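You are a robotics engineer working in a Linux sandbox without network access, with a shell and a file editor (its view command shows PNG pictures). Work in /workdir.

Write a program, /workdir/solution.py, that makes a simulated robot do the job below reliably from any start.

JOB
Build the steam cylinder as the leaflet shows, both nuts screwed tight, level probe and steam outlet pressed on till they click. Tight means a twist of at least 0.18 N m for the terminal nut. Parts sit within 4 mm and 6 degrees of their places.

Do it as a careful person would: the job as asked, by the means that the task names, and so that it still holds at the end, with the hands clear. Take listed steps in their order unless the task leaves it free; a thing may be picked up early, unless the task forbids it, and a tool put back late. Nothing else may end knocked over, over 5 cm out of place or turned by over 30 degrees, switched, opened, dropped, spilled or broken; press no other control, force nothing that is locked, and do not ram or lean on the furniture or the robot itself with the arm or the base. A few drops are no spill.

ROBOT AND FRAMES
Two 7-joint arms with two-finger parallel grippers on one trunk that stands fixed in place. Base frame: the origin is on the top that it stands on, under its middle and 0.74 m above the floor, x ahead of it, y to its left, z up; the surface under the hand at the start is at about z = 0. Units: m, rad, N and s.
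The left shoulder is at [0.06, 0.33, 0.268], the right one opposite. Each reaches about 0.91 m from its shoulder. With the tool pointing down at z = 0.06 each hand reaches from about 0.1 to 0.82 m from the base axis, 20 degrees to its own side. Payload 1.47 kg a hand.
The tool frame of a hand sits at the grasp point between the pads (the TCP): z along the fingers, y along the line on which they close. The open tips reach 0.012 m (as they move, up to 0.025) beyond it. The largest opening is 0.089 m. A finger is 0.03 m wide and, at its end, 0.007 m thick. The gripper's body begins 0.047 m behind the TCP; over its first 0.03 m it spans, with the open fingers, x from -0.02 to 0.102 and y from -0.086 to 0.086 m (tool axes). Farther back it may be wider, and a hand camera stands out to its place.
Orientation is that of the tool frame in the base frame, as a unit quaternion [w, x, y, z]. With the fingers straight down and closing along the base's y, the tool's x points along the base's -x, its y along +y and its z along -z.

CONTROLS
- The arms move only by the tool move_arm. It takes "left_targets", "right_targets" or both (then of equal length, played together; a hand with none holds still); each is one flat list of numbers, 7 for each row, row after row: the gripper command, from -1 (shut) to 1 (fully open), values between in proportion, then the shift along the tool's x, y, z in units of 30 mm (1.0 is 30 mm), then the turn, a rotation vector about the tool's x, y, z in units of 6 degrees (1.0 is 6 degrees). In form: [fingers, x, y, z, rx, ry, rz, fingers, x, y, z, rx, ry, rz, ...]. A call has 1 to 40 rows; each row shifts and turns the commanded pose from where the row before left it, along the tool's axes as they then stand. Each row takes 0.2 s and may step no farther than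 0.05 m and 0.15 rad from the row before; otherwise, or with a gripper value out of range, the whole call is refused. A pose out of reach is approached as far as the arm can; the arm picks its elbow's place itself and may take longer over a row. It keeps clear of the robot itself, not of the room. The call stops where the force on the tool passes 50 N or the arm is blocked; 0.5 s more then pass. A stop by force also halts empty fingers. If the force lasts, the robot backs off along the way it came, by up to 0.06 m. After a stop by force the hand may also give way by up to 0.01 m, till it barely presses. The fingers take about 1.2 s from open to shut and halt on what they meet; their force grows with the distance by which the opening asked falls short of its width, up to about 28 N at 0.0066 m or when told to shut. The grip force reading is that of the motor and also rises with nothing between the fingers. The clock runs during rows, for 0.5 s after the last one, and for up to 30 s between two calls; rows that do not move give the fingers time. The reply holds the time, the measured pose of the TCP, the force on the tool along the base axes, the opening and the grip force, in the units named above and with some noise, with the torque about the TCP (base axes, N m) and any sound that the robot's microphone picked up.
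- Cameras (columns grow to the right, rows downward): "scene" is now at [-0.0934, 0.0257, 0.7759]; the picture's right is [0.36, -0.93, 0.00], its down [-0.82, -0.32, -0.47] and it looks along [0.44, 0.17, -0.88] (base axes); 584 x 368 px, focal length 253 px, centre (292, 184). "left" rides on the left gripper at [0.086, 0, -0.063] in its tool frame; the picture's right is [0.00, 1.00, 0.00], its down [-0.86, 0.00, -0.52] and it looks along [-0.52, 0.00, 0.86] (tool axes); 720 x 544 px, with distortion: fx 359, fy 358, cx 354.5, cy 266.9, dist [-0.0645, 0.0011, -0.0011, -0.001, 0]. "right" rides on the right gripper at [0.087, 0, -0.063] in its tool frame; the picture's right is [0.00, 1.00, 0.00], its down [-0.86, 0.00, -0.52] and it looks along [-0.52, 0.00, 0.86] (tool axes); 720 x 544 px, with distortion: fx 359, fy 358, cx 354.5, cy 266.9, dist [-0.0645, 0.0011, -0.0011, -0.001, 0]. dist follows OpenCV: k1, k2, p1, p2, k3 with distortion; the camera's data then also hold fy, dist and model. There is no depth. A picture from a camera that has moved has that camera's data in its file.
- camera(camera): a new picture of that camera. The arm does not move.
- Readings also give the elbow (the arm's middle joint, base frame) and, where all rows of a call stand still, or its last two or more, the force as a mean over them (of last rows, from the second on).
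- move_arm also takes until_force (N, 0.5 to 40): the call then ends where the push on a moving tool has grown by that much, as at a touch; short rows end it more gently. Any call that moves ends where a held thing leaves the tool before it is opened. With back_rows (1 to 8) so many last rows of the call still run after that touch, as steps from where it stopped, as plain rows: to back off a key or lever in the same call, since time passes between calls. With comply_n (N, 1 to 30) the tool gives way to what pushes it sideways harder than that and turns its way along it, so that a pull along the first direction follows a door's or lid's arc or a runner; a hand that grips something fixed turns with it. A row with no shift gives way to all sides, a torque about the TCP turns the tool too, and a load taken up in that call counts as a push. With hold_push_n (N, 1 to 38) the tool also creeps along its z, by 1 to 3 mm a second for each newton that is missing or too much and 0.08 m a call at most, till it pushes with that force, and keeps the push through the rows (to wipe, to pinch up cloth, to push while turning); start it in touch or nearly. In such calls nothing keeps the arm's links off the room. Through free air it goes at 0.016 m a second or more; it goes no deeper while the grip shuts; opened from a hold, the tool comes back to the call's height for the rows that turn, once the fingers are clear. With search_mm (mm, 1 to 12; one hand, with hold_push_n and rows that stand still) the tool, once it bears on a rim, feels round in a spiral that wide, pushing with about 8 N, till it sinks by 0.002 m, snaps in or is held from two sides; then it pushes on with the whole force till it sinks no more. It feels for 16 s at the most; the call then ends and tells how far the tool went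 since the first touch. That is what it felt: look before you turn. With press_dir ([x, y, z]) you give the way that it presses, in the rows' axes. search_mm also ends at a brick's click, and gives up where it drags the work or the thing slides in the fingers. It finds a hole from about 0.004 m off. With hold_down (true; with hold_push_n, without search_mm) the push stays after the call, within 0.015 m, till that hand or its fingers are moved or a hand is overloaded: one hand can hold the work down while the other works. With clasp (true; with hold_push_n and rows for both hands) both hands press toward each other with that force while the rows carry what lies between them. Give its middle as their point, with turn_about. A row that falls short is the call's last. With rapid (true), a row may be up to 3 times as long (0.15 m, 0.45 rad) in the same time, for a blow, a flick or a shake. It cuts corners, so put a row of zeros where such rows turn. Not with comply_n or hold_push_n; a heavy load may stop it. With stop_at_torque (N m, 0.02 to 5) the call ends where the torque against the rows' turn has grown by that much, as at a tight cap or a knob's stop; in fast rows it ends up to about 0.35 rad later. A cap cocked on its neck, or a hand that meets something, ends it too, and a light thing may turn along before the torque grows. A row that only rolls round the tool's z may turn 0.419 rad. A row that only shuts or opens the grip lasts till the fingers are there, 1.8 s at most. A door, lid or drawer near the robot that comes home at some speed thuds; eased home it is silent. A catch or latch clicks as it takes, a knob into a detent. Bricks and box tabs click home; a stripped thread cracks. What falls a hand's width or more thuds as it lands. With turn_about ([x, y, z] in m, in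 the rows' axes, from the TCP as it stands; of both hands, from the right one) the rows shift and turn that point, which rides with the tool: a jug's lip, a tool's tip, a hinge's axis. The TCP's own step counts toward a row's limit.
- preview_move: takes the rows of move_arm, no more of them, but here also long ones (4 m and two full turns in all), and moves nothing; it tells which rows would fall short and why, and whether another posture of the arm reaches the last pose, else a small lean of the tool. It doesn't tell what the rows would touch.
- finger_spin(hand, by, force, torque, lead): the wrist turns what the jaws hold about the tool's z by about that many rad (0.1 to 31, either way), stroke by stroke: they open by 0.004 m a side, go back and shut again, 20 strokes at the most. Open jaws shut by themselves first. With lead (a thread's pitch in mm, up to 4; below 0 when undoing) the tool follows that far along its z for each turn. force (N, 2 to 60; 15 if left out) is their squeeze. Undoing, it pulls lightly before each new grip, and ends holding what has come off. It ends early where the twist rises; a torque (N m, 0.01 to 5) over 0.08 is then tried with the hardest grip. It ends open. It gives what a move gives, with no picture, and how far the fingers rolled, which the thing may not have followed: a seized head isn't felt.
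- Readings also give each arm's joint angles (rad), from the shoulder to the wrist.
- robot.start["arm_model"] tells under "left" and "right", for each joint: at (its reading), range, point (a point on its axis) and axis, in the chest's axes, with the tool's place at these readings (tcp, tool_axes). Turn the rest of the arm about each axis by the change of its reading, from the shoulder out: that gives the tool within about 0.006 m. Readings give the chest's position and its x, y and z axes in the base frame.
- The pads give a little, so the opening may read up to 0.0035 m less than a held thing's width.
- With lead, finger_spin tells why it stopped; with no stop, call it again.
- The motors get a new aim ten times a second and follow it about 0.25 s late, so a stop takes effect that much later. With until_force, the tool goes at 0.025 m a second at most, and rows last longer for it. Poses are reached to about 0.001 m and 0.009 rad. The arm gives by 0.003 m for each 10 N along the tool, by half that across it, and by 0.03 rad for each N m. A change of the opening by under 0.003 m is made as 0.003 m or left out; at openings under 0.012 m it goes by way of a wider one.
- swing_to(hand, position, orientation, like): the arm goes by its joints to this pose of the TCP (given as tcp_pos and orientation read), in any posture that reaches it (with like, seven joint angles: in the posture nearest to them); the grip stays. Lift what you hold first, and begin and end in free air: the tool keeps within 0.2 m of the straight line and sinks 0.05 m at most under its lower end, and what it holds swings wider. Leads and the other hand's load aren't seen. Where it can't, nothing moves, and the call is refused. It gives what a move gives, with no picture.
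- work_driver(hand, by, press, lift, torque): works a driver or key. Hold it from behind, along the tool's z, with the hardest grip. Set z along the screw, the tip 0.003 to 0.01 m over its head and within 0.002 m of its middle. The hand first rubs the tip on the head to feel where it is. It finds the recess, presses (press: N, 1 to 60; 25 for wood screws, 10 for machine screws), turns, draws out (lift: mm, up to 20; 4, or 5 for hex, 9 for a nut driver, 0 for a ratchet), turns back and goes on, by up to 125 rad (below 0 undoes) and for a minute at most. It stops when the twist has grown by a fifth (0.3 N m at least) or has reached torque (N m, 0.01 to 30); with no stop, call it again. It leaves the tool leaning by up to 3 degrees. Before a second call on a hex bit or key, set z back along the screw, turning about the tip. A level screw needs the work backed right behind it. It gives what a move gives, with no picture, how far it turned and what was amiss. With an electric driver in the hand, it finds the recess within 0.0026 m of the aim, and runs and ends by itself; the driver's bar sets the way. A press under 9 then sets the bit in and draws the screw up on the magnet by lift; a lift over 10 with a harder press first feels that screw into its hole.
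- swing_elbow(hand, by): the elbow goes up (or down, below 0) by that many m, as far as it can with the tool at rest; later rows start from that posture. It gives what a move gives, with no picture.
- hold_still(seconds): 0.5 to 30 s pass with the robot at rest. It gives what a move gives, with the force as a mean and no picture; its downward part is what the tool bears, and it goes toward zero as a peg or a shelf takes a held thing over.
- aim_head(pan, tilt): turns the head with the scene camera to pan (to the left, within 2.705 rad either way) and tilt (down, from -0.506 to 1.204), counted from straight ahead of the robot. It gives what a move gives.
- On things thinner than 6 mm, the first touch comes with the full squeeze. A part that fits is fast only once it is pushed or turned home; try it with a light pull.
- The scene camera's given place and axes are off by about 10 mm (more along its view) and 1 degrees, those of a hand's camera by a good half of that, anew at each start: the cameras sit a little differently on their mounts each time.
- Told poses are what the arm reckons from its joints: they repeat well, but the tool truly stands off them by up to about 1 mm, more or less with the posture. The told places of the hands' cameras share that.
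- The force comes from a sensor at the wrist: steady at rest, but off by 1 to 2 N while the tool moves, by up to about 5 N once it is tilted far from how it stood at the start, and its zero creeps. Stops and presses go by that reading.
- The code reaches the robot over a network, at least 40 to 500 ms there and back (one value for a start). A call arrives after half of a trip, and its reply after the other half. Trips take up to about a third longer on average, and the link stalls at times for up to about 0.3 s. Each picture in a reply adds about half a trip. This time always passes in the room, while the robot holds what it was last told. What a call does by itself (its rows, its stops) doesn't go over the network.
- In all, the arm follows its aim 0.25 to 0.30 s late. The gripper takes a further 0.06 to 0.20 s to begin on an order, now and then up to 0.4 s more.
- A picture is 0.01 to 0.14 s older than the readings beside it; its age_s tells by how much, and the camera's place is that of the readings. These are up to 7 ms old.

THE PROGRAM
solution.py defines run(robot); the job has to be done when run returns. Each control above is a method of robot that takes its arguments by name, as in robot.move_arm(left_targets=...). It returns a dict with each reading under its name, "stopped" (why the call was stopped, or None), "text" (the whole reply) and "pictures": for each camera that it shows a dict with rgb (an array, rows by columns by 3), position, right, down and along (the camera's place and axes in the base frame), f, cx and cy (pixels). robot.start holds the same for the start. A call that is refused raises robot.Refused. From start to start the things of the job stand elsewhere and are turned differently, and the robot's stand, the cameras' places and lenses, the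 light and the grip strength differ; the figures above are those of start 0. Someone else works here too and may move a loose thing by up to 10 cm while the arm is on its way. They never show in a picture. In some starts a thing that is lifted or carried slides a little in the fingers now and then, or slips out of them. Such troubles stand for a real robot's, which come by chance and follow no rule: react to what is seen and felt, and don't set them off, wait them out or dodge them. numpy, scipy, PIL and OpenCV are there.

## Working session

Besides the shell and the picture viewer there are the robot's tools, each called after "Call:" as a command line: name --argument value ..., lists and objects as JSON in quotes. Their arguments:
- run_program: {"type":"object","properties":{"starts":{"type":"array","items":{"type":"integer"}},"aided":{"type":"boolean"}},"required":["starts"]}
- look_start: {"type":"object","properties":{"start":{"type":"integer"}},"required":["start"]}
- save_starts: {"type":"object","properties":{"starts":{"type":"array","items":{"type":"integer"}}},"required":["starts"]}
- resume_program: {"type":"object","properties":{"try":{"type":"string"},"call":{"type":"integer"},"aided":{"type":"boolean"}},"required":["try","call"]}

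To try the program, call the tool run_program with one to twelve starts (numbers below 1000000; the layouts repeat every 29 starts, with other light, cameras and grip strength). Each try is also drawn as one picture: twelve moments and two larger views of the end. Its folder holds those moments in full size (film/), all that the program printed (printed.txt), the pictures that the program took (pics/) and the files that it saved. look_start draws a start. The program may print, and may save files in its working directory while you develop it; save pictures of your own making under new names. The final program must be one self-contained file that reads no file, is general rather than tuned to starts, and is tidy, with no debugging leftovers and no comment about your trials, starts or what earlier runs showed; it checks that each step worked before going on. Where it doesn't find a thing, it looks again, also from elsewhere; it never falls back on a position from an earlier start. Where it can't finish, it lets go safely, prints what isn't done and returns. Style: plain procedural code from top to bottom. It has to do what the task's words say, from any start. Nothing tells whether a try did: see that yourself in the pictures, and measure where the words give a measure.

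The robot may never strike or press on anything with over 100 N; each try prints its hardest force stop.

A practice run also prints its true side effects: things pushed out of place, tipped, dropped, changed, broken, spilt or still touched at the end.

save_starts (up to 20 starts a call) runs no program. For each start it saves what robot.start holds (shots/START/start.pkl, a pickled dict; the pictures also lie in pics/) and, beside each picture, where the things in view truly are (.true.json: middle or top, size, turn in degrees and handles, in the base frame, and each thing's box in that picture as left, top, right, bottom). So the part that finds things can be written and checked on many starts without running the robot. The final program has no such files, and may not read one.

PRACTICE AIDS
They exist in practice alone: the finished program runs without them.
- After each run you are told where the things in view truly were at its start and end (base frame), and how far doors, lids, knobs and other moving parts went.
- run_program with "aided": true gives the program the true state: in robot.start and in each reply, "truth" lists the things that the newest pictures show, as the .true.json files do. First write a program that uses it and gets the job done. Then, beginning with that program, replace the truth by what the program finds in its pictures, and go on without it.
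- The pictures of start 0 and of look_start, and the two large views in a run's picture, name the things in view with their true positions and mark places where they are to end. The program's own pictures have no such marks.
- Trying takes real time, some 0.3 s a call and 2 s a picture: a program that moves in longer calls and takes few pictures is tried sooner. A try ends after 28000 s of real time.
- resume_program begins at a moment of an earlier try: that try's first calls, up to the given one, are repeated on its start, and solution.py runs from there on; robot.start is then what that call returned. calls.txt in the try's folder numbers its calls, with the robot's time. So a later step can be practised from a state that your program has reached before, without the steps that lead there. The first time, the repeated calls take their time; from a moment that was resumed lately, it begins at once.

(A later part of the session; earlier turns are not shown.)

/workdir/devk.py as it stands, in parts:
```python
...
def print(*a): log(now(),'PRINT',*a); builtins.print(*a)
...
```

```bash
cd /workdir; for d in runs/027_start*; do echo $d; grep -h "RESULT" $d/log.txt | cut -c1-230 | grep -v " ok 1$"; done; cat reg.py | head -40; cat t21.py; cat mock.py | head -80
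```

```text
runs/027_start129
 658.7   79 #313 RESULT electrode FAILED [([0.355, 0.229, 0.104], 1, -90.0), ([0.435, -0.049, 0.092], 3, -90.0)]
1108.6  129 #519 RESULT bar FAILED [([0.227, 0.182, 0.027], 0, -89.0)]
1434.8  167 #678 RESULT gasket FAILED [([0.356, 0.2, 0.151], 20, -90.0)]
1951.9  214 #918 RESULT lid FAILED [([0.355, 0.179, 0.216], 7, -91.0)]
2551.2  255 #1215 RESULT washer ok 2
3172.0  305 #1525 RESULT washer FAILED [([0.355, 0.23, 0.145], 0, -5.0), ([0.3, 0.195, 0.035], 90, 129.0)]
3941.8  450 #1891 RESULT nut FAILED [([0.323, 0.155, 0.031], 0, -132.0), ([0.354, 0.228, 0.18], 0, 49.0)]
4504.3  552 #2150 RESULT probe FAILED [([0.318, 0.195, 0.032], 90, 178.0)]
4995.5  676 #2364 RESULT outlet FAILED [([0.356, 0.178, 0.132], 3, 33.0)]
runs/027_start130
1386.5  167 #653 RESULT electrode FAILED [([0.355, 0.128, 0.104], 2, -90.0), ([0.389, -0.073, 0.047], 69, -48.0)]
2317.2  302 #1106 RESULT lid FAILED [([0.435, 0.249, 0.024], 180, 29.0)]
3275.2  370 #1573 RESULT washer FAILED [([0.356, 0.132, 0.145], 1, -67.0), ([0.357, 0.032, 0.121], 2, -26.0)]
4107.2  530 #1943 RESULT nut FAILED [([0.355, 0.133, 0.18], 1, -77.0), ([0.321, 0.09, 0.031], 0, 119.0)]
4757.9  674 #2217 RESULT probe FAILED [([0.336, 0.06, 0.032], 90, -124.0)]
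5186.8  739 #2407 RESULT outlet FAILED [([0.358, 0.078, 0.143], 2, 160.0)]
runs/027_start131
 999.4  130 #461 RESULT electrode FAILED [([0.564, -0.017, 0.031], 108, -91.0), ([0.355, 0.179, 0.104], 1, -90.0)]
1466.4  180 #685 RESULT gasket ok 2
runs/027_start134
1064.0  104 #466 RESULT electrode ok 2
1649.0  168 #717 RESULT electrode FAILED [([0.362, -0.017, 0.026], 99, 26.0), ([0.355, 0.23, 0.104], 0, -90.0)]
3065.1  275 #1346 RESULT lid FAILED [([0.356, 0.178, 0.218], 1, -90.0)]
3724.3  321 #1650 RESULT washer FAILED [([0.319, 0.019, 0.024], 5, -102.0), ([0.283, -0.031, 0.015], 180, -179.0)]
4148.5  353 #1843 RESULT washer FAILED [([0.319, 0.019, 0.024], 5, -102.0), ([0.283, -0.031, 0.015], 180, -179.0)]
4722.3  395 #2103 RESULT nut FAILED [([0.342, 0.062, 0.021], 23, 54.0), ([0.366, -0.224, 0.019], 180, -177.0)]
5356.3  468 #2359 RESULT nut FAILED [([0.342, 0.062, 0.021], 24, 54.0), ([0.355, 0.124, 0.115], 163, 60.0)]
5939.9  546 #2599 RESULT probe FAILED [([0.312, 0.183, 0.039], 62, -22.0)]
6466.2  621 #2809 RESULT outlet FAILED [([0.358, 0.167, 0.145], 17, 8.0)]
runs/027_start136
 659.4   63 #260 RESULT electrode ok 2
 918.4   89 #363 RESULT electrode ok 2
1430.6  143 #583 RESULT bar FAILED [([0.419, -0.036, 0.036], 17, 91.0)]
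1948.2  237 #809 RESULT lid FAILED [([0.371, 0.262, 0.161], 0, -92.0)]
2618.1  284 #1105 RESULT washer FAILED [([0.358, 0.28, 0.158], 0, -31.0), ([0.34, 0.172, 0.06], 136, -82.0)]
3201.0  382 #1341 RESULT nut FAILED [([0.372, 0.147, 0.019], 180, 55.0), ([0.357, 0.282, 0.168], 24, 35.0)]
3587.1  420 #1499 RESULT probe FAILED [([0.432, -0.142, 0.02], 90, -47.0)]
3960.6  453 #1660 RESULT outlet FAILED [([0.316, 0.249, 0.17], 101, 54.0)]
runs/027_start137
 927.9  127 #477 RESULT electrode FAILED [([0.355, 0.231, 0.104], 1, -90.0), ([0.398, 0.022, 0.045], 66, -90.0)]
1705.8  197 #877 RESULT bar FAILED [([0.363, -0.011, 0.017], 180, -79.0)]
2474.6  281 #1278 RESULT gasket FAILED [([0.367, 0.179, 0.149], 14, -91.0)]
3524.5  412 #1829 RESULT lid FAILED [([0.417, 0.338, 0.024], 180, 86.0)]
4554.6  479 #2372 RESULT washer FAILED [([0.313, 0.039, 0.015], 0, -112.0), ([0.343, -0.024, 0.023], 90, 65.0)]
5293.6  534 #2760 RESULT washer FAILED [([0.313, 0.039, 0.015], 0, -112.0), ([0.343, -0.024, 0.023], 90, 65.0)]
    do_step(i,k>0 or failed); failed=False; log(now(),'RESULT',step[0],'ok',k); break
6000.3  637 #3123 RESULT probe FAILED [([0.311, 0.179, 0.039], 62, 52.0)]
6391.2  725 #3309 RESULT outlet FAILED [([0.356, 0.181, 0.132], 3, -153.0)]
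# regression set of close identifications from dev runs
from off import *
import re
def cases(kinds=None,pat='runs/02[2-9]_start*'):
    for d in sorted(glob.glob(pat)):
        if not os.path.exists(d+'/log.txt'): continue
        for l in open(d+'/log.txt'):
            m=re.search(r'identify v([\d,]+) ([\d.]+) (\w+) \[([^\]]*)\] t(\S+) h(\S+) ERR \[([^\]]*)\] true t(\d+)',l)
            if m and (not kinds or m.group(3) in kinds):
                e=np.array(eval(m.group(7)))
                if np.linalg.norm(e)<15 and os.path.exists('%s/v%03d.pkl'%(d,int(m.group(1).split(',')[0]))):
                    yield d,[int(x) for x in m.group(1).split(',')],m.group(3),np.array(eval(m.group(4)))/1000,float(m.group(5)),int(m.group(8)),float(m.group(2))
def load(c):
    views=[W(c[0],n) for n in c[1]]
    part=min([p for p in LOOSE if p['kind']==c[2]],key=lambda p:np.linalg.norm(middle(c[2],p['pose'])-c[3]),default=None)
    if part is not None and np.linalg.norm(middle(c[2],part['pose'])-c[3])>.03: part=None
    return views,part
from reg import *
import collections
st=collections.defaultdict(list); gaps=collections.defaultdict(list); R=[]
for c in cases():
    views,part=load(c); k=c[2]
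    s,pose=identify(views,k,c[3],.014,part)
    R.append((c,s,pose))
    if abs(tilt(pose)-c[5])>8: print('WRONG',c,s); continue
    gaps[k,round(c[5]/10)*10].append(support_gap(k,pose)*1000)
    if k in COLOURS:
        core=dict(SOLIDS[k][0]); core["size"] = np.maximum(core["size"] - 0.003, 0.001)
        if core["round"] and core["hole"]: core["hole"] += 0.003
        P=apply(pose,surface([core]))
        for v in views:
            Q=P[in_sight(v,P,bodies(part))]
            if len(Q)<5: continue
            r,g,b=np.log((colours_at(v,Q)+1)/WHITE[v['hand']]).T
            st[k].append([np.median(r-g),np.median(b-g),np.median(g),coloured(v,k,Q).mean()])
pickle.dump(R,open('reg.pkl','wb'))
for k,a in st.items():
    a=np.array(a); print(k,len(a),COLOURS[k]); print(np.percentile(a,[0,3,50,97,100],axis=0).T.round(2))
for k,a in sorted(gaps.items()): print(k,len(a),np.percentile(a,[0,10,50,90,100]).round(1))
# kinematic mock: control flow and planning only; vision is replaced by the truth
import sys,os,glob,pickle,time
for f in sorted(glob.glob('/workdir/src/*.py')): exec(compile(open(f).read(),f,'exec'))
sys.path.insert(0,'/workdir'); from tab import load
LAY=int(sys.argv[1]); st=pickle.load(open('/workdir/shots/0/start.pkl','rb')); th=load(LAY)
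HH={'strainer':108,'electrode':160,'bar':10,'gasket':5,'lid':24,'washer':5,'nut':14,'probe':56,'outlet':46}
src=open('/workdir/t8h.py').read(); exec(src[src.index('NAMES='):src.index('def setup')])
WORLD=[{'kind':k,'pose':true_pose(k,t)} for k,n in NAMES.items() for t in th.get(n,[])]
SH=shift(*th['cylinder shell'][0]['centre'][:2])
class Robot:
    Refused=type('Refused',(Exception,),{})
    start=st
    def __init__(s): s.p={}; s.w={h:FULL_OPENING for h in HANDS}; s.t=0; s.held={}; s.n=0
    def reply(s,**k):
        r=dict(stopped=None,text='',time_s=s.t,pictures={}); s.n+=1
        for h in HANDS:
            p=s.p.setdefault(h,tool_pose(h)); x,y,z,w=Rotation.from_matrix(p[:3,:3]).as_quat()
            r.update({h+'_tcp_pos':p[:3,3].copy(),h+'_orientation':[w,x,y,z],h+'_gripper_width':s.w[h],h+'_wrist_force':[0,0,0],h+'_joint angles':(lambda j:[0]*7 if j is None else j)(posture(h,p))})
            if h in s.held: s.held[h][0]['pose']=p@s.held[h][1]
        r.update(k); return r
    def preview_move(s,**k): return {'text':'every row is in reach'}
    def swing_to(s,hand,position,orientation,like):
        w,x,y,z=orientation; p=shift(*position); p[:3,:3]=Rotation.from_quat([x,y,z,w]).as_matrix(); s.p[hand]=p; s.t+=2.5; return s.reply()
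    def hold_still(s,seconds): s.t+=seconds; return s.reply()
    def camera(s,camera): return s.reply(pictures={camera:st['pictures'][camera]})
    def finger_spin(s,hand,**k): s.t+=150; return s.reply(stopped='torque',**{'fingers rolled':15})
    def move_arm(s,**k):
        h='left' if 'left_targets' in k else 'right'; rows=np.reshape(k[h+'_targets'],(-1,7)); p=s.p.setdefault(h,tool_pose(h))
        for r in rows:
            assert np.linalg.norm(r[1:4])*.03<=.05 and np.linalg.norm(r[4:])*np.radians(6)<=.15,r
            p=p@shift(*(r[1:4]*.03))@turn(r[4:]*np.radians(6)); s.t+=max(.2,np.linalg.norm(r[1:4])*.03/.025*('until_force' in k))
        s.p[h]=p; s.t+=.8; w=(rows[-1,0]+1)/2*FULL_OPENING
        if w>0: s.held.pop(h,None); s.w[h]=w
        elif h not in s.held:
            s.w[h]=0
            if LAST and is_near(LAST[0]['tool'],p,.004,3):
                g=LAST.pop(); part=near(g['kind'],middle(g['kind'],g['tool']@g['grip'])); s.held[h]=(part,inverse(p)@part['pose']); s.w[h]=g['width']
        return s.reply(text='heard: snap' if 'stop_at_torque' in k else '')
LAST=[]
def near(kind,point): return min((p for p in WORLD if p['kind']==kind),key=lambda p:np.linalg.norm(middle(kind,p['pose'])-point))
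def make_view(hand,picture,tool,opening): return dict(lens=None,hand=hand,tool=tool,opening=opening)
def find_shell(v): return .6,SH
def calibrate(h,a,b): SCENE.update(shell=SH,board=SH); return .6
def leads(v,kind,n): return [(.5,p['pose']) for p in WORLD if p['kind']==kind and np.linalg.norm((p['pose']-SH)[:2,3])>.08]
def identify(v,kind,point,*a): assert v; return .5,near(kind,point)['pose']
def follow(v,s,pose,*a): assert v; return .5,pose
def refine(v,s,pose,*a): return .5,pose
def by_colour(v,k,f,o): return f
def measure_grip(v,g): return g['grip']
cd0=come_down_on
def come_down_on(part,g):
    print('   %4.0f %3.0fs %s %s y%.0f l%.0f w%.0f'%(ROBOT['robot'].t,time.process_time(),part['kind'],g['hand'],heading(g['tool'][:3,1])-90,lean_of(g['tool']),g.get('width',0)*1000)); LAST[:]=[g] if 'grip' in g else []; return cd0(part,g)
SAVE=False; os.makedirs('/tmp/mk%d'%LAY,exist_ok=True); os.chdir('/tmp/mk%d'%LAY); open('log.txt','w'); open('calls.log','w')
if len(sys.argv)>2:
    mg0=measure_grip
    def measure_grip(v,g): BEST.append(0); return mg0(v,g)
    exec(open('/workdir/devk.py').read())
r=Robot(); run(r); print('layout',LAY,'robot time %.0f'%r.t,'calls',r.n,'cpu %.0f'%time.process_time())
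```

```bash
cd /workdir; cat > t35.py <<'E'
import glob,re,collections,numpy as np
S=collections.defaultdict(list)
for d in sorted(glob.glob('runs/02[3-9]_start*')):
    kind=None
    try: L=open(d+'/log.txt').read().split('\n')
    except: continue
    for l in L:
        m=re.search(r'STEP (\d+) (\w+)',l)
        if m: kind=m.group(2)
        m=re.search(r'seated (\S+) ([\d.]+) (.*)',l)
        if m:
            e=re.search(r'ERR (\[.*?\])',m.group(3))
            ok=e and np.linalg.norm(eval(e.group(1)))<4
            S[kind,'none' if m.group(3)=='None' else 'ok' if ok else 'BAD'].append((float(m.group(2)),d[5:8]+'.'+d.split('start')[1],m.group(1)))
for k in sorted(S):
    a=sorted(S[k]); print(k,len(a),[x[0] for x in a[:4]],'..',[x[0] for x in a[-4:]], a[-2:] if k[1]=='BAD' else a[:1] if k[1]=='ok' else '')
E
python3 t35.py
```

```text
('bar', 'none') 19 [0.02, 0.02, 0.03, 0.03] .. [0.05, 0.05, 0.05, 0.05] 
('bar', 'ok') 19 [0.61, 0.61, 0.63, 0.63] .. [0.69, 0.7, 0.71, 0.73] [(0.61, '023.90', 'v41,42')]
('electrode', 'BAD') 1 [0.24] .. [0.24] [(0.24, '027.136', 'v59,60')]
('electrode', 'none') 24 [0.07, 0.08, 0.08, 0.08] .. [0.17, 0.17, 0.2, 0.2] 
('electrode', 'ok') 38 [0.39, 0.43, 0.43, 0.44] .. [0.53, 0.53, 0.54, 0.55] [(0.39, '023.98', 'v31,32')]
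('gasket', 'BAD') 2 [0.22, 0.22] .. [0.22, 0.22] [(0.22, '027.137', 'v292,293'), (0.22, '027.137', 'v325,326')]
('gasket', 'none') 12 [0.11, 0.11, 0.13, 0.13] .. [0.15, 0.15, 0.18, 0.19] 
('gasket', 'ok') 22 [0.62, 0.67, 0.68, 0.69] .. [0.76, 0.77, 0.79, 0.81] [(0.62, '023.90', 'v47,48')]
('lid', 'none') 18 [0.05, 0.06, 0.06, 0.06] .. [0.12, 0.12, 0.13, 0.15] 
('lid', 'ok') 17 [0.49, 0.53, 0.53, 0.53] .. [0.57, 0.57, 0.57, 0.59] [(0.49, '026.144', 'v57,58')]
('nut', 'BAD') 1 [0.26] .. [0.26] [(0.26, '027.136', 'v357,358')]
('nut', 'none') 37 [0.03, 0.03, 0.04, 0.04] .. [0.09, 0.09, 0.1, 0.1] 
('nut', 'ok') 76 [0.26, 0.45, 0.46, 0.46] .. [0.58, 0.58, 0.6, 0.61] [(0.26, '027.136', 'v359,360')]
('outlet', 'none') 27 [0.01, 0.01, 0.01, 0.03] .. [0.11, 0.12, 0.13, 0.14] 
('outlet', 'ok') 28 [0.45, 0.45, 0.47, 0.49] .. [0.53, 0.54, 0.54, 0.54] [(0.45, '026.133', 'v121,122')]
('probe', 'none') 30 [0.03, 0.03, 0.03, 0.03] .. [0.08, 0.09, 0.09, 0.09] 
('probe', 'ok') 28 [0.45, 0.48, 0.5, 0.52] .. [0.66, 0.67, 0.67, 0.68] [(0.45, '023.92', 'v95,96')]
('strainer', 'none') 6 [0.07, 0.07, 0.08, 0.08] .. [0.08, 0.08, 0.08, 0.08] 
('strainer', 'ok') 22 [0.41, 0.42, 0.42, 0.42] .. [0.48, 0.5, 0.51, 0.52] [(0.41, '027.136', 'v38,39')]
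('washer', 'BAD') 2 [0.2, 0.21] .. [0.2, 0.21] [(0.2, '027.129', 'v297,298'), (0.21, '027.130', 'v370,371')]
('washer', 'none') 39 [0.01, 0.02, 0.03, 0.05] .. [0.15, 0.15, 0.16, 0.19] 
('washer', 'ok') 35 [0.37, 0.48, 0.49, 0.53] .. [0.64, 0.64, 0.65, 0.66] [(0.37, '027.136', 'v273,274')]
```

```bash
cd /workdir; grep -n "" runs/027_start129/log.txt | sed -n '22,75p' | cut -c1-260
```

```text
22: 189.7   32 #91   follow v32 0.59 d [0.1, -0.1, 0.0] strainer [483.0, -99.9, 66.0] t0.0 h0 ERR [1.0, -1.9, 0.0] true t0 y167
23: 209.2   32 #99   grip v33 0.33 d [-0.0, 0.6, -2.9] [-0.2, -0.0, 0.0] w 0.0128 strainer [355.3, 179.1, 121.6] t0.2 h-117 ERR [1.3, 0.1, 1.6] true t1 y-155 PRIOR  [0.7, 0.7, 0.1] 
24: 209.2   32 #99   review v33 [356.3, 178.6, 0.5] -0.0  [[0.355, 0.18, 0.081]]
25: 216.1   32 #104   sink True dz 0.6 F [0.1, -0.7, 3.7]
26: 234.7   32 #112   review v34,35 [354.9, 179.5, 0.2] 0.1  [[0.355, 0.18, 0.081]]
27: 234.7   32 #112   seated v34,35 0.43 dz 0.3 strainer [354.6, 179.5, 78.3] t0.1 h-0 ERR [0.6, -0.5, 0.3] true t0 y-154
28: 234.7   32 #112 RESULT strainer ok 1
29: 234.7   32 #112 STEP 1 electrode
30: 247.6   33 #119   identify v36,37 0.40 electrode [430.9, -48.1, 92.0] t1.7 h90 ERR [0.9, -1.1, 0.0] true t1 y-90
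31: 247.6   33 #119   grasp left y-180 l0 [431.0, -50.2, 161.6] w 0.0057 open 0.0197 pad [0.0, 0.0, 4.6]
32: 260.7   34 #126   follow v38 0.35 d [-1.6, 0.7, 0.0] electrode [429.3, -47.4, 92.0] t1.7 h90 ERR [-0.7, -0.4, 0.0] true t1 y-90
33: 271.7   34 #130   INJECT electrode [429.0, -48.0, 337.8]
34:     273.3   34 #131 move_ l  p [429.7, -49.9, 389.6] y-180 l0 q [44, 14, 3, 72, -2, 95, 47] F [-0.3, 0.4, -0.3] w 0.0121 heard: thud
35: 274.5   34 #132 PRINT injected
36: 274.5   34 #132 STEP 1 electrode
37: 284.4   34 #139   review v39,40 [355.1, 179.6, 0.4] 0.4 p[-0.4, 0.1] [[0.355, 0.18, 0.081]]
38: 284.4   34 #139   seated v39,40 0.15 None
39: 311.1   36 #154   identify v45,46 0.42 electrode [429.7, 17.5, 92.5] t1.7 h91 ERR [-0.3, -0.5, 0.5] true t1 y-90
40: 325.2   36 #161   identify v47,48 0.39 electrode [428.2, -42.5, 92.7] t3.3 h90 ERR [1.2, -1.5, 0.7] true t3 y-90
41: 325.2   44 #161 stock 11 of 11 e[430, 17] t2 e[428, -41] t3 l[439, 371] t0 g[269, 370] t0 b[225, 179] t0 o[208, -30] t101 p[224, -137] t90 w[321, -41] t0 w[321, 19] t0 n[208, -86] t0 n[269, 36] t0
42: 346.2   45 #168   identify v49,50 0.43 electrode [429.6, 17.7, 92.1] t1.7 h90 ERR [-0.4, -0.3, 0.1] true t1 y-90
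43: 346.2   45 #168   grasp left y-180 l0 [429.9, 15.7, 161.6] w 0.0057 open 0.0197 pad [0.0, 0.0, 4.6]
44: 352.7   45 #172   follow v51 0.36 d [-0.2, -0.2, 0.0] electrode [429.4, 17.5, 92.1] t1.7 h90 ERR [-0.6, -0.5, 0.1] true t1 y-90
45: 374.6   46 #180   grip v52 0.43 d [-0.0, -0.0, 0.0] [-0.2, -0.0, 1.3] w 0.0055 electrode [355.6, 230.3, 169.8] t0.2 h89 ERR [-0.4, -0.7, -1.2] true t0 y-90 PRIOR  [-1.1, -0.5, -0.1] 
46: 374.6   46 #180   review v52 [355.3, 179.6, 0.4] 0.1 p[-0.5, -0.1] [[0.355, 0.18, 0.081]]
47: 381.3   46 #183   sink True dz -1.6 F [-0.6, 0.7, -0.5]
48: 393.7   46 #190   review v53,54 [355.0, 179.7, 0.0] 0.4 p[-0.5, -0.1] [[0.355, 0.18, 0.081]]
49: 393.7   46 #190   seated v53,54 0.44 dz 1.5 electrode [354.2, 227.9, 105.5] t0.7 h88 ERR [-0.8, -1.1, 1.5] true t1 y-90
50: 393.7   46 #190 RESULT electrode ok 1
51: 393.7   46 #190 STEP 2 electrode
52: 406.2   47 #196   identify v55,56 0.40 electrode [428.3, -42.3, 92.6] t3.2 h90 ERR [1.3, -1.3, 0.6] true t3 y-90
53: 406.2   47 #196   grasp right y-180 l0 [428.5, -38.4, 162.1] w 0.0057 open 0.0197 pad [0.0, 0.0, 4.6]
54: 412.7   47 #200   follow v57 0.38 d [0.1, -0.0, -0.0] electrode [428.5, -42.3, 92.6] t3.2 h90 ERR [1.5, -1.3, 0.6] true t3 y-90
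55: 424.4   47 #205   INJECT electrode [428.2, -40.9, 357.8]
56:     426.1   47 #206 move_ r  p [427.7, -38.7, 409.4] y-180 l-0 q [31, 2, 9, 84, -3, 96, 40] F [1.0, -0.1, 0.2] w 0.0121 heard: thud
57: 427.1   47 #207 PRINT injected
58: 427.1   47 #207 STEP 2 electrode
59: 438.0   48 #214   review v58,59 [354.3, 179.6, -0.1] 0.4 p[-0.5, -0.1] c[-0.3, 48.4] s[0.0, 48.8] [[0.355, 0.18, 0.081]]
60: 438.0   48 #214   seated v58,59 0.11 None
61: 456.7   49 #224   lead 0 v60,61,62,63 0.28 electrode [434.1, -50.4, 91.8] t2.8 h91 ERR [1.1, -1.4, -0.2] true t3 y-90
62: 466.6   50 #228   identify v64,65 0.41 electrode [433.4, -49.6, 92.5] t3.6 h90 ERR [0.4, -0.6, 0.5] true t3 y-90
63: 466.6   56 #228 stock 10 of 10 e[434, -51] t4 l[439, 370] t0 g[269, 370] t0 b[225, 179] t0 o[209, -30] t101 p[224, -137] t90 w[321, -41] t0 w[321, 19] t0 n[208, -87] t0 n[269, 35] t0
64: 481.3   57 #232   identify v66,67 0.41 electrode [433.6, -49.7, 92.4] t3.6 h90 ERR [0.6, -0.7, 0.4] true t3 y-90
65: 481.3   57 #232   grasp right y-180 l0 [433.9, -54.1, 161.8] w 0.0057 open 0.0197 pad [0.0, 0.0, 4.6]
66: 487.8   57 #236   follow v68 0.46 d [-0.2, -0.6, 0.0] electrode [433.4, -50.3, 92.4] t3.6 h90 ERR [0.4, -1.3, 0.4] true t3 y-90
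67: 494.2   57 #239 PRINT the right hand met something on its way
68: 494.2   57 #239 STEP 2 electrode
69: 518.1   58 #251   review v69,70 [354.5, 179.1, 0.1] 0.3 p[-0.5, -0.1] c[-0.4, 49.4] s[0.1, 48.5] [[0.355, 0.18, 0.081]]
70: 518.1   58 #251   seated v69,70 0.10 None
71: 539.1   59 #261   lead 0 v71,72,73,74 0.30 electrode [436.4, -50.9, 91.8] t2.7 h90 ERR [1.4, -1.9, -0.2] true t3 y-90
72: 548.9   60 #265   identify v75,76 0.41 electrode [435.7, -50.5, 92.6] t3.5 h90 ERR [0.7, -1.5, 0.6] true t3 y-90
73: 548.9   68 #265 stock 10 of 10 e[436, -52] t3 l[439, 370] t0 g[269, 370] t0 b[225, 178] t0 o[209, -31] t101 p[224, -138] t90 w[321, -42] t0 w[321, 19] t0 n[208, -87] t0 n[269, 35] t0
74: 564.7   68 #269   identify v77,78 0.43 electrode [435.7, -50.2, 92.5] t3.5 h90 ERR [0.7, -1.2, 0.5] true t3 y-90
75: 564.7   68 #269   grasp right y-180 l0 [435.9, -54.4, 161.9] w 0.0057 open 0.0197 pad [0.0, 0.0, 4.6]
```

```bash
cd /workdir; grep -n "#23[6-9] \|#24[0-4] " runs/027_start129/calls.log | cut -c1-300; grep -n "" runs/027_start136/log.txt | sed -n '30,100p' | cut -c1-230
```

```text
236: 487.8   57 #236 camera right
237: 491.3   57 #237 move_ r {'until_force': 4} p [433.7, -54.1, 161.7] y-180 l0 q [26, 2, 10, 127, 4, 49, 33] F [0.8, 0.0, 0.6] w 0.02 
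238: 492.7   57 #238 move_ r  p [433.3, -53.3, 161.6] y-180 l0 q [26, 2, 10, 126, 3, 49, 33] F [1.1, 2.4, 0.7] w 0.0055 
239: 494.2   57 #239 move_ r {'until_force': 15} p [430.7, -53.5, 164.4] y-180 l0 q [26, 2, 10, 126, 3, 50, 33] F [1.5, -0.9, 2.5] w 0.0055 stopped in row 4 (right hand): TOUCH
240: 495.1   57 #240 move_ r  p [430.3, -53.7, 164.4] y-180 l0 q [26, 2, 10, 126, 4, 50, 33] F [2.0, -0.6, 3.1] w 0.0055 
241: 498.2   57 #241 move_ r {'until_force': 15} p [430.4, -53.5, 223.1] y-180 l1 q [25, -2, 10, 121, 4, 60, 33] F [0.8, 0.1, -0.9] w 0.0055 
242: 499.2   57 #242 move_ r  p [429.9, -53.8, 235.5] y-180 l1 q [25, -3, 10, 119, 4, 62, 33] F [0.8, 0.0, -0.9] w 0.0055 
243: 500.8   57 #243 move_ r {'until_force': 8} p [430.5, -53.6, 220.2] y-180 l1 q [25, -2, 10, 121, 4, 60, 33] F [1.0, 0.0, -0.6] w 0.0055 
244: 505.8   57 #244 move_ r {'until_force': 4} p [429.5, -53.9, 164.2] y-180 l0 q [25, 2, 10, 126, 4, 50, 33] F [1.4, -0.2, 0.7] w 0.0055 stopped in row 21 (right hand): TOUCH
30: 305.4   40 #124   NOSWING right [355.2, 229.4, 373.9] y-116 l0
31: 316.9   40 #128   grip v37 0.41 d [0.0, -0.7, -1.0] [0.1, -0.0, 0.1] w 0.0129 strainer [354.5, 229.4, 120.1] t0.2 h-116 ERR [-0.5, -0.6, 0.1] true t0 y171 PRIOR  [0.0, -1.0, -0.9] 
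32: 316.9   40 #128   review v37 [355.0, 229.0, 0.5] 0.0  [[0.355, 0.23, 0.081]]
33: 325.3   40 #133   sink True dz 0.4 F [-0.4, -0.2, 2.6]
34: 343.8   41 #141   review v38,39 [355.1, 229.4, 0.2] 0.0  [[0.355, 0.23, 0.081]]
35: 343.8   41 #141   seated v38,39 0.41 dz -0.1 strainer [355.5, 228.9, 77.9] t1.3 h0 ERR [-0.5, -1.1, -0.1] true t0 y171
36: 343.8   41 #141 RESULT strainer ok 1
37: 343.8   41 #141 STEP 1 electrode
38: 352.7   41 #146   identify v40,41 0.42 electrode [429.8, 66.8, 92.0] t1.1 h88 ERR [-0.2, -1.2, 0.0] true t1 y-90
39: 352.7   41 #146   grasp left y-182 l0 [430.3, 65.6, 161.6] w 0.0057 open 0.0197 pad [0.0, 0.0, 4.6]
40: 360.1   41 #150   follow v42 0.32 d [-0.6, 0.3, -0.0] electrode [429.2, 67.1, 92.0] t1.1 h88 ERR [-0.8, -0.9, 0.0] true t1 y-90
41: 371.2   41 #154   INJECT electrode [428.7, 66.8, 212.7]
42: 373.9   41 #156 PRINT injected
43: 373.9   41 #156 STEP 1 electrode
44: 385.7   42 #164   review v43,44 [355.2, 229.4, 0.1] 0.1 p[0.9, 0.4] [[0.355, 0.23, 0.081]]
45: 385.7   42 #164   seated v43,44 0.20 None
46: 419.6   43 #180   identify v49,50 0.44 electrode [426.3, 65.2, 92.1] t2.9 h88 ERR [-0.7, -0.8, 0.1] true t3 y-90
47: 428.5   44 #184   identify v51,52 0.40 electrode [430.4, 8.5, 92.5] t3.1 h90 ERR [0.4, -0.5, 0.5] true t3 y-90
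48: 428.5   51 #184 stock 11 of 11 e[426, 64] t3 e[430, 9] t3 l[440, 420] t0 g[270, 420] t0 b[225, 230] t0 o[208, -33] t101 p[309, -175] t90 w[320, 69] t0 w[320, 9] t0 n[325, 116] t0 n[202, 46] t0
49: 445.0   52 #188   identify v53,54 0.46 electrode [426.8, 65.7, 92.2] t3.5 h90 ERR [-0.2, -0.3, 0.2] true t3 y-90
50: 445.0   52 #188   grasp left y-180 l0 [427.0, 61.4, 161.7] w 0.0057 open 0.0197 pad [0.0, 0.0, 4.6]
51: 452.7   52 #192   follow v55 0.43 d [-0.2, -0.3, 0.0] electrode [426.6, 65.4, 92.2] t3.5 h90 ERR [-0.4, -0.6, 0.2] true t3 y-90
52: 476.6   52 #200   grip v56 0.22 d [0.0, -0.9, -0.0] [0.6, -0.0, 1.4] w 0.0057 electrode [356.1, 280.8, 169.7] t0.6 h89 ERR [0.1, 1.8, -1.3] true t1 y-90 PRIOR  [-0.3, 0.1, 0.2] 
53: 476.6   52 #200   review v56 [355.3, 229.2, 0.3] 0.0 p[0.6, 0.5] [[0.355, 0.23, 0.081]]
54:     502.2   52 #206 move_ l {'hold_push_n': 8, 'search_mm': 4} p [355.6, 277.0, 201.6] y-177 l-0 q [9, -33, 1, 151, 1, 61, 11] F [-0.4, -1.5, 9.1] w 0.0057 the left tool went since the first touch: [0.0002, 0.0003, -0.0008]
55: 503.6   52 #207   sink False dz 27.4 F [0.2, -1.0, 0.8]
56: 521.5   53 #212   grip v57 0.37 d [0.0, -0.2, 0.0] [0.0, -0.0, -1.0] w 0.0057 electrode [351.8, 279.7, 169.5] t0.8 h90 ERR [-0.2, 0.7, -2.5] true t0 y-73 PRIOR  [-0.1, 2.1, -2.5] 
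57: 521.5   53 #212   review v57 [355.4, 229.6, 0.4] -0.1 p[0.6, 0.5] [[0.355, 0.23, 0.081]]
58:     547.1   53 #218 move_ l {'hold_push_n': 8, 'search_mm': 4} p [354.3, 278.9, 200.7] y-181 l-0 q [9, -33, 1, 151, 1, 61, 8] F [0.3, -1.5, 8.5] w 0.0057 the left tool went since the first touch: [-0.0026, -0.0002, -0.0009]
59: 548.6   53 #219   sink False dz 26.6 F [-0.1, -0.9, 1.2]
60: 566.5   53 #224   grip v58 0.37 d [0.0, 0.0, -0.0] [-0.3, -0.0, 0.3] w 0.0057 electrode [357.1, 279.9, 169.7] t0.7 h89 ERR [1.1, -0.1, -3.3] true t0 y-72 PRIOR  [1.1, 0.5, -3.3] 
61: 566.5   53 #224   review v58 [355.5, 229.7, 0.6] -0.1 p[0.6, 0.5] [[0.355, 0.23, 0.081]]
62:     592.2   53 #230 move_ l {'hold_push_n': 8, 'search_mm': 4} p [356.3, 278.6, 199.7] y-180 l-1 q [8, -33, 2, 152, 1, 61, 9] F [1.0, -1.8, 5.7] w 0.0057 the left tool went since the first touch: [0.0002, -0.0005, -0.0009]
63: 593.5   53 #231   sink False dz 25.3 F [0.9, -0.8, 1.5]
64: 596.0   53 #232 PRINT the electrode does not go into its place
65: 596.0   53 #232 STEP 1 electrode
66: 630.9   54 #247   review v59,60 [355.9, 229.8, 0.0] 0.1 p[0.6, 0.5] [[0.356, 0.231, 0.081]]
67: 630.9   54 #247   seated v59,60 0.24 dz 0.9 electrode [353.2, 278.8, 104.9] t1.8 h89 ERR [-95.8, 225.8, 62.9] true t89 y-90
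68: 659.4   55 #260   identify v65,66 0.43 electrode [430.2, 0.5, 92.0] t3.7 h90 ERR [-0.8, -0.5, 0.0] true t3 y-90
69: 659.4   63 #260 stock 10 of 10 e[430, -1] t4 l[440, 420] t0 g[270, 421] t0 b[225, 230] t0 o[208, -33] t101 p[309, -175] t90 w[320, 69] t0 w[320, 9] t0 n[325, 116] t0 n[202, 46] t0
70: 659.4   63 #260 RESULT electrode ok 2
71: 659.4   63 #260 STEP 2 electrode
72: 675.8   64 #264   identify v67,68 0.41 electrode [430.1, 0.6, 92.3] t3.7 h90 ERR [-0.9, -0.4, 0.3] true t3 y-90
73: 675.8   64 #264   grasp right y-180 l0 [430.3, -3.9, 161.8] w 0.0057 open 0.0197 pad [0.0, 0.0, 4.6]
74: 683.6   64 #268   follow v69 0.37 d [-0.0, -0.2, 0.0] electrode [430.1, 0.4, 92.3] t3.7 h90 ERR [-0.9, -0.6, 0.3] true t3 y-90
75: 691.1   64 #271 PRINT the right hand met something on its way
76: 691.1   64 #271 STEP 2 electrode
77: 718.2   65 #283   review v70,71 [355.8, 229.4, 0.2] -0.1 p[0.6, 0.9] c[-3.2, 49.3] s[-4.3, 49.9] [[0.356, 0.23, 0.081]]
78: 718.2   65 #283   seated v70,71 0.10 None
79: 751.2   67 #297   identify v76,77 0.41 electrode [432.0, -0.3, 92.3] t3.6 h90 ERR [-0.0, -0.3, 0.3] true t3 y-90
80: 751.2   74 #297 stock 10 of 10 e[432, -1] t4 l[440, 419] t0 g[270, 420] t0 b[225, 229] t0 o[208, -34] t101 p[309, -176] t90 w[320, 69] t0 w[320, 9] t0 n[325, 116] t0 n[202, 46] t0
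81: 768.2   75 #301   identify v78,79 0.43 electrode [431.8, -0.1, 92.4] t3.6 h90 ERR [-0.2, -0.1, 0.4] true t3 y-90
82: 768.2   75 #301   grasp right y-180 l0 [431.9, -4.5, 161.8] w 0.0057 open 0.0197 pad [0.0, 0.0, 4.6]
83: 775.5   75 #305   follow v80 0.30 d [-0.1, -0.4, 0.0] electrode [431.7, -0.6, 92.4] t3.6 h90 ERR [-0.3, -0.6, 0.4] true t3 y-90
84: 782.8   75 #308 PRINT the right hand met something on its way
85: 782.8   75 #308 STEP 2 electrode
86: 811.4   76 #320   review v81,82 [355.9, 229.2, 0.1] -0.1 p[0.5, 0.2] c[-3.2, 49.3] s[-4.3, 49.9] [[0.356, 0.23, 0.081]]
87: 811.4   76 #320   seated v81,82 0.12 None
88: 842.6   78 #334   identify v87,88 0.41 electrode [434.9, -0.7, 92.1] t3.7 h90 ERR [-0.1, -0.7, 0.1] true t3 y-90
89: 842.6   87 #334 stock 10 of 10 e[435, -2] t4 l[440, 419] t0 g[270, 419] t0 b[225, 229] t0 o[208, -34] t101 p[309, -176] t90 w[320, 68] t0 w[320, 9] t0 n[325, 116] t0 n[202, 45] t0
90: 861.0   88 #338   identify v89,90 0.40 electrode [434.9, -0.8, 92.6] t3.6 h90 ERR [-0.1, -0.8, 0.6] true t3 y-90
91: 861.0   88 #338   grasp right y-180 l0 [435.1, -5.1, 162.1] w 0.0057 open 0.0197 pad [0.0, 0.0, 4.6]
92: 868.8   88 #342   follow v91 0.32 d [0.2, -0.1, 0.0] electrode [435.0, -0.9, 92.6] t3.6 h90 ERR [0.0, -0.9, 0.6] true t3 y-90
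93: 891.4   88 #350   grip v92 0.41 d [-0.0, 1.7, 0.0] [0.6, -0.0, 0.5] w 0.0057 electrode [356.6, 178.2, 169.9] t0.7 h89 ERR [0.6, -0.8, -0.1] true t0 y-90 PRIOR  [0.0, 0.2, 0.3] 
94: 891.4   88 #350   review v92 [355.5, 228.8, 0.4] -0.1 p[0.5, 0.1] c[-3.2, 49.3] s[-4.3, 49.9] [[0.356, 0.23, 0.081]]
95: 901.1   88 #355   sink True dz 0.0 F [0.1, -0.6, 2.6]
96: 918.4   89 #363   review v93,94 [355.9, 229.1, 0.1] -0.1 p[0.5, 0.1] c[-3.2, 49.3] s[-4.3, 49.9] [[0.356, 0.23, 0.081]]
97: 918.4   89 #363   seated v93,94 0.50 dz 1.8 electrode [355.4, 180.7, 105.7] t1.7 h89 ERR [0.4, -0.3, 1.7] true t2 y-90
98: 918.4   89 #363 RESULT electrode ok 2
99: 918.4   89 #363 STEP 3 bar
100: 922.3   89 #364   NOSWING right [224.9, 228.7, 285.0] y0 l0
```

```bash
cd /workdir; grep -H "DROP" runs/02[2-7]_start*/log.txt | cut -c6-200; ls runs; cat t34.py | head -30
```

```text
023_start112/log.txt: 327.4   30 #177   DROP bar 12.5 s after pick at [225.6, 121.5, 47.2] now [446.1, -122.9, 127.8] move_arm True
023_start88/log.txt: 687.3   46 #369   DROP nut 4.3 s after pick at [286.4, -209.7, 40.8] now [286.5, -209.5, 288.6] move_arm True
023_start88/log.txt:1081.5   74 #496   DROP nut 4.2 s after pick at [461.3, -221.3, 39.6] now [461.8, -220.9, 285.3] move_arm True
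023_start88/log.txt:1174.0   87 #538   DROP nut 4.0 s after pick at [439.9, -230.8, 37.6] now [439.5, -231.1, 248.0] move_arm True
023_start88/log.txt:1267.1  100 #580   DROP nut 4.2 s after pick at [437.0, -230.6, 37.6] now [437.1, -229.8, 256.9] move_arm True
023_start91/log.txt:1210.8   69 #468   DROP nut 10.3 s after pick at [233.3, 32.3, 44.6] now [444.8, -128.5, 74.4] move_arm False
023_start91/log.txt:1329.5   85 #513   DROP nut 11.5 s after pick at [462.4, -107.8, 37.6] now [407.6, 431.0, 131.7] move_arm True
023_start98/log.txt:1372.1  128 #633   DROP nut 1.8 s after pick at [178.4, -271.6, 36.3] now [179.4, -272.2, 57.5] move_arm False
023_start98/log.txt:1556.9  187 #704   DROP nut 4.1 s after pick at [460.9, -262.4, 39.6] now [461.0, -261.4, 252.3] move_arm True
023_start99/log.txt:1082.9   81 #456   DROP nut 3.9 s after pick at [157.0, -159.5, 30.3] now [157.0, -159.3, 159.7] move_arm False
026_start133/log.txt: 411.5   28 #199   DROP gasket 8.7 s after pick at [340.9, 275.8, 48.2] now [400.5, 138.3, 287.3] swing_to False
026_start133/log.txt:1335.3   62 #527   DROP outlet 5.2 s after pick at [237.2, -143.5, 41.1] now [236.3, -143.4, 290.1] swing_to True
027_start136/log.txt:1430.6  143 #583   DROP bar 412.5 s after pick at [444.3, -132.5, 38.4] now [420.5, -39.7, 68.2] move_arm False
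002_start1
004_start0
005_start0
006_start1
006_start11
006_start4
007_start0
008_start0
009_start0
010_start0
011_start0
012_start0
013_start0
014_start0
015_start0
016_start0
017_start30
017_start33
017_start36
017_start39
017_start40
017_start44
017_start45
017_start54
018_start40
019_start0
019_start2
020_start0
020_start2
020_start6
020_start9
021_start0
021_start2
021_start6
021_start9
022_start59
022_start62
022_start65
022_start68
022_start69
022_start74
023_start103
023_start106
023_start112
023_start114
023_start88
023_start90
023_start91
023_start92
023_start94
023_start97
023_start98
023_start99
024_start88
025_start0
026_start124
026_start133
026_start142
026_start144
027_start129
027_start130
027_start131
027_start134
027_start136
027_start137
from off import *
ims=[]
for d,n in (('027.137',159),('027.129',146),('027.137',292),('027.130',250),('027.136',198),('027.136',114),('027.137',155),('027.137',158),('027.130',244)):
    v=W(d,n); ims.append(label(cv2.resize((255*(v['lens']['rgb'][:,:,::-1]/255.)**.8).astype(np.uint8),(600,453)),d+' %d'%n))
mont(ims,'o.png',3,flip=False)
```

```bash
cd /workdir; grep -n "" runs/027_start136/log.txt | awk -F: '$1>=100' | grep -A16 "INJECT lid" | cut -c1-220; echo;  grep -A14 "INJECT bar" runs/027_start136/log.txt | cut -c1-220; echo; grep -A12 "INJECT gasket" runs/027_start129/log.txt | cut -c1-220; echo; grep -A22 "INJECT bar" runs/027_start137/log.txt | cut -c1-220; python3 t34.py
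```

```text
182:1646.2  165 #679   INJECT lid [368.7, 257.3, 262.9]
183:1649.6  165 #681 PRINT injected
184:1649.6  165 #681 STEP 5 lid
185:1660.4  166 #688   review v198,199 [355.9, 228.7, -0.2] -0.3 p[0.5, 0.4] c[-3.2, 49.3] s[-4.3, 49.9] c[-1.5, -42.8] s[-0.8, -46.9] [[0.356, 0.229, 0.081]]
186:1660.4  166 #688   seated v198,199 0.06 None
187:1678.6  171 #697   lead 0 v200,201,202,203 0.16 lid [355.3, 227.3, 162.8] t0.0 h40 ERR [-15.7, -34.7, 1.8] true t0 y-92
188:1678.6  171 #697   lead 1 v200,201,202,203 0.15 lid [612.6, 306.9, 12.5] t0.0 h-138 ERR [241.6, 44.9, -148.5] true t0 y-92
189:1691.5  172 #701   identify v204 0.15 lid [609.8, 303.7, 12.0] t0.0 h73 ERR [238.8, 41.7, -149.0] true t0 y-92
190:1713.9  183 #711   lead 0 v205,206,207,208 0.17 lid [352.7, 225.4, 161.4] t0.0 h-52 ERR [-18.3, -36.6, 0.4] true t0 y-92
191:1713.9  183 #711   lead 1 v205,206,207,208 0.11 lid [43.3, 328.7, 12.2] t0.0 h80 ERR [-327.7, 66.7, -148.8] true t0 y-92
192:1713.9  183 #711   identify v 0.00 None
193:1737.3  188 #721   lead 0 v209,210,211,212 0.16 lid [355.5, 227.6, 155.3] t0.1 h161 ERR [-15.5, -34.4, -5.7] true t0 y-92
194:1737.3  188 #721   lead 1 v209,210,211,212 0.09 lid [601.9, 440.7, 12.1] t0.0 h32 ERR [230.9, 178.7, -148.9] true t0 y-92
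195:1751.8  189 #725   identify v213 0.14 lid [616.5, 431.5, 12.1] t0.0 h122 ERR [245.5, 169.5, -148.9] true t0 y-92
196:1751.8  189 #725 stock 6 of 7 o[208, -34] t101 p[309, -176] t90 w[320, 68] t0 w[320, 8] t0 n[325, 115] t0 n[202, 45] t0
197:1751.8  189 #725 PRINT the lid was not found
198:1751.8  189 #725 STEP 5 lid

1024.9   93 #406   INJECT bar [420.5, -35.3, 265.0]
    1026.3   93 #407 move_ r  p [419.9, -34.9, 287.4] y-91 l0 q [23, -3, 16, 110, 1, 73, -50] F [-0.1, -0.6, 0.1] w 0.0323 heard: thud
1028.0   93 #408 PRINT injected
1028.0   93 #408 STEP 3 bar
1041.2   93 #415   review v102,103 [355.9, 229.0, 0.2] -0.1 p[0.6, 0.1] c[-3.2, 49.3] s[-4.3, 49.9] c[-0.4, -47.8] s[-0.3, -46.6] [[0.356, 0.23, 0.081]]
1041.2   93 #415   seated v102,103 0.05 None
1061.9   96 #425   lead 0 v104,105,106,107 0.29 bar [413.2, -41.0, 53.9] t0.0 h175 ERR [-5.8, -5.0, 17.9] true t17 y91
1075.4   98 #429   identify v108,109 0.04 bar [417.7, -35.1, 17.2] t0.0 h108 ERR [-1.3, 0.9, -18.8] true t17 y91
1100.2  104 #440   lead 0 v110,111,112,113 0.23 bar [415.9, -40.6, 54.4] t0.0 h-1 ERR [-3.1, -4.6, 18.4] true t17 y91
1111.1  105 #445   identify v114,115 0.15 bar [421.7, -41.1, 52.9] t3.0 h-1 ERR [2.7, -5.1, 16.9] true t17 y91
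1144.2  108 #460   identify v120,121 0.16 bar [423.3, -36.8, 55.0] t9.5 h3 ERR [4.3, -0.8, 19.0] true t17 y91
1144.2  108 #460 stock 8 of 9 l[440, 419] t0 g[270, 419] t0 o[208, -34] t101 p[309, -176] t90 w[320, 68] t0 w[320, 8] t0 n[325, 115] t0 n[202, 45] t0
1144.2  108 #460 PRINT the bar was not found
1144.2  108 #460 STEP 3 bar
1158.5  108 #466   review v122,123 [355.8, 229.0, 0.2] -0.1 p[0.7, 0.4] c[-3.2, 49.3] s[-4.3, 49.9] c[0.3, -47.2] s[-0.4, -46.8] [[0.356, 0.23, 0.081]]

1206.5  138 #560   INJECT gasket [346.5, 197.3, 262.7]
1209.2  138 #562 PRINT injected
1209.2  138 #562 STEP 4 gasket
1218.9  138 #569   review v146,147 [354.7, 178.4, 0.0] 0.3 p[-0.5, -0.1] c[-0.3, 49.0] s[-0.4, 48.6] c[-0.0, -50.0] s[30.5, -53.2] [[0.355, 0.179, 0.081]]
1218.9  138 #569   seated v146,147 0.15 None
1235.0  142 #578   lead 0 v148,149,150,151 0.15 gasket [353.3, 188.1, 151.6] t0.0 h0 ERR [-2.7, -11.9, 0.6] true t20 y-90
1257.9  146 #588   lead 0 v152,153,154,155 0.12 gasket [355.2, 188.3, 151.1] t0.1 h0 ERR [-0.8, -11.7, 0.1] true t20 y-90
1275.1  147 #598   lead 0 v156,157,158,159 0.13 gasket [436.9, 358.9, 14.7] t0.0 h0 ERR [80.9, 158.9, -136.3] true t20 y-90
1275.1  147 #598   lead 1 v156,157,158,159 0.13 gasket [360.7, 174.5, 152.1] t0.0 h0 ERR [4.7, -25.5, 1.1] true t20 y-90
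1275.1  147 #598 stock 7 of 8 l[439, 369] t0 o[209, -31] t101 p[224, -138] t90 w[321, -42] t0 w[321, 18] t0 n[208, -87] t0 n[269, 34] t0
1275.1  147 #598 PRINT the gasket was not found
1275.1  147 #598 STEP 4 gasket
1286.7  148 #603   review v160,161 [355.0, 178.6, 0.1] 0.2 p[-0.5, -0.3] c[-0.1, 48.9] s[-0.3, 48.6] c[-0.0, -50.0] s[33.0, -52.9] [[0.355, 0.179, 0.081]]

1014.6  138 #521   INJECT bar [337.7, -2.1, 269.1]
1016.9  138 #523 PRINT injected
1016.9  138 #523 STEP 3 bar
1027.3  139 #530   review v153,154 [355.9, 180.4, 0.1] -0.1 p[0.4, -0.4] c[0.1, 51.5] s[0.2, 51.9] c[0.0, -50.0] s[5.6, -50.1] [[0.355, 0.18, 0.081]]
1027.3  139 #530   seated v153,154 0.04 None
1056.5  143 #544   identify v159,160 0.55 bar [364.1, -11.3, 17.8] t0.1 h11 ERR [1.1, -0.3, 0.8] true t180 y-79
1056.5  145 #544   lead 0 v155,156,157,158 0.12 washer [578.0, 362.7, 2.6] t0.0 h-0 ERR [265.0, 323.7, -12.4] true t0 y-112
1065.9  145 #549   identify v161 0.08 washer [592.1, 368.7, 2.5] t0.0 h0 ERR [279.1, 329.7, -12.5] true t0 y-112
1065.9  145 #549   lead 1 v155,156,157,158 0.12 washer [335.7, -250.8, 14.5] t0.0 h-0 ERR [-7.3, -226.8, -8.5] true t90 y65
1081.9  146 #558   identify v162,163 0.14 washer [356.7, -249.2, 19.4] t22.7 h39 ERR [13.7, -225.2, -3.6] true t90 y65
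1081.9  146 #558   lead 2 v155,156,157,158 0.10 washer [320.2, -250.3, 14.4] t0.0 h0 ERR [-22.8, -226.3, -8.6] true t90 y65
1098.9  147 #566   identify v164,165 0.07 washer [317.0, -254.2, 2.4] t0.0 h-0 ERR [-26.0, -230.2, -20.6] true t90 y65
1098.9  147 #566   lead 3 v155,156,157,158 0.08 washer [265.2, -250.1, 14.3] t0.0 h-0 ERR [-77.8, -226.1, -8.7] true t90 y65
1115.8  148 #574   identify v166,167 0.05 washer [249.6, -249.9, 14.4] t0.0 h-0 ERR [-93.4, -225.9, -8.6] true t90 y65
1134.4  151 #585   lead 1 v168,169,170,171 0.14 washer [449.9, -251.0, 14.4] t0.0 h-0 ERR [106.9, -227.0, -8.6] true t90 y65
1148.9  152 #592   identify v172,173 0.10 washer [434.0, -250.9, 14.5] t0.0 h0 ERR [91.0, -226.9, -8.5] true t90 y65
1148.9  152 #592   lead 2 v168,169,170,171 0.12 washer [313.1, -251.0, 14.4] t0.0 h-0 ERR [-29.9, -227.0, -8.6] true t90 y65
1166.0  153 #600   identify v174,175 0.05 washer [317.4, -251.1, 14.3] t0.0 h-0 ERR [-25.6, -227.1, -8.7] true t90 y65
1166.0  153 #600   lead 3 v168,169,170,171 0.11 washer [267.3, -250.8, 14.4] t0.0 h-0 ERR [-75.7, -226.8, -8.6] true t90 y65
1183.1  154 #608   identify v176,177 0.04 washer [274.9, -249.3, 14.6] t0.0 h0 ERR [-68.1, -225.3, -8.4] true t90 y65
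1202.7  154 #619   lead 0 v178,179,180,181 0.11 washer [535.6, 421.5, 14.5] t0.0 h0 ERR [222.6, 382.5, -0.5] true t0 y-112
1224.3  155 #627   identify v182,183 0.14 washer [536.8, 411.8, 14.5] t0.0 h-0 ERR [223.8, 372.8, -0.5] true t0 y-112
1224.3  155 #627   lead 1 v178,179,180,181 0.09 washer [535.9, 210.6, 14.5] t0.0 h0 ERR [222.9, 171.6, -0.5] true t0 y-112
```

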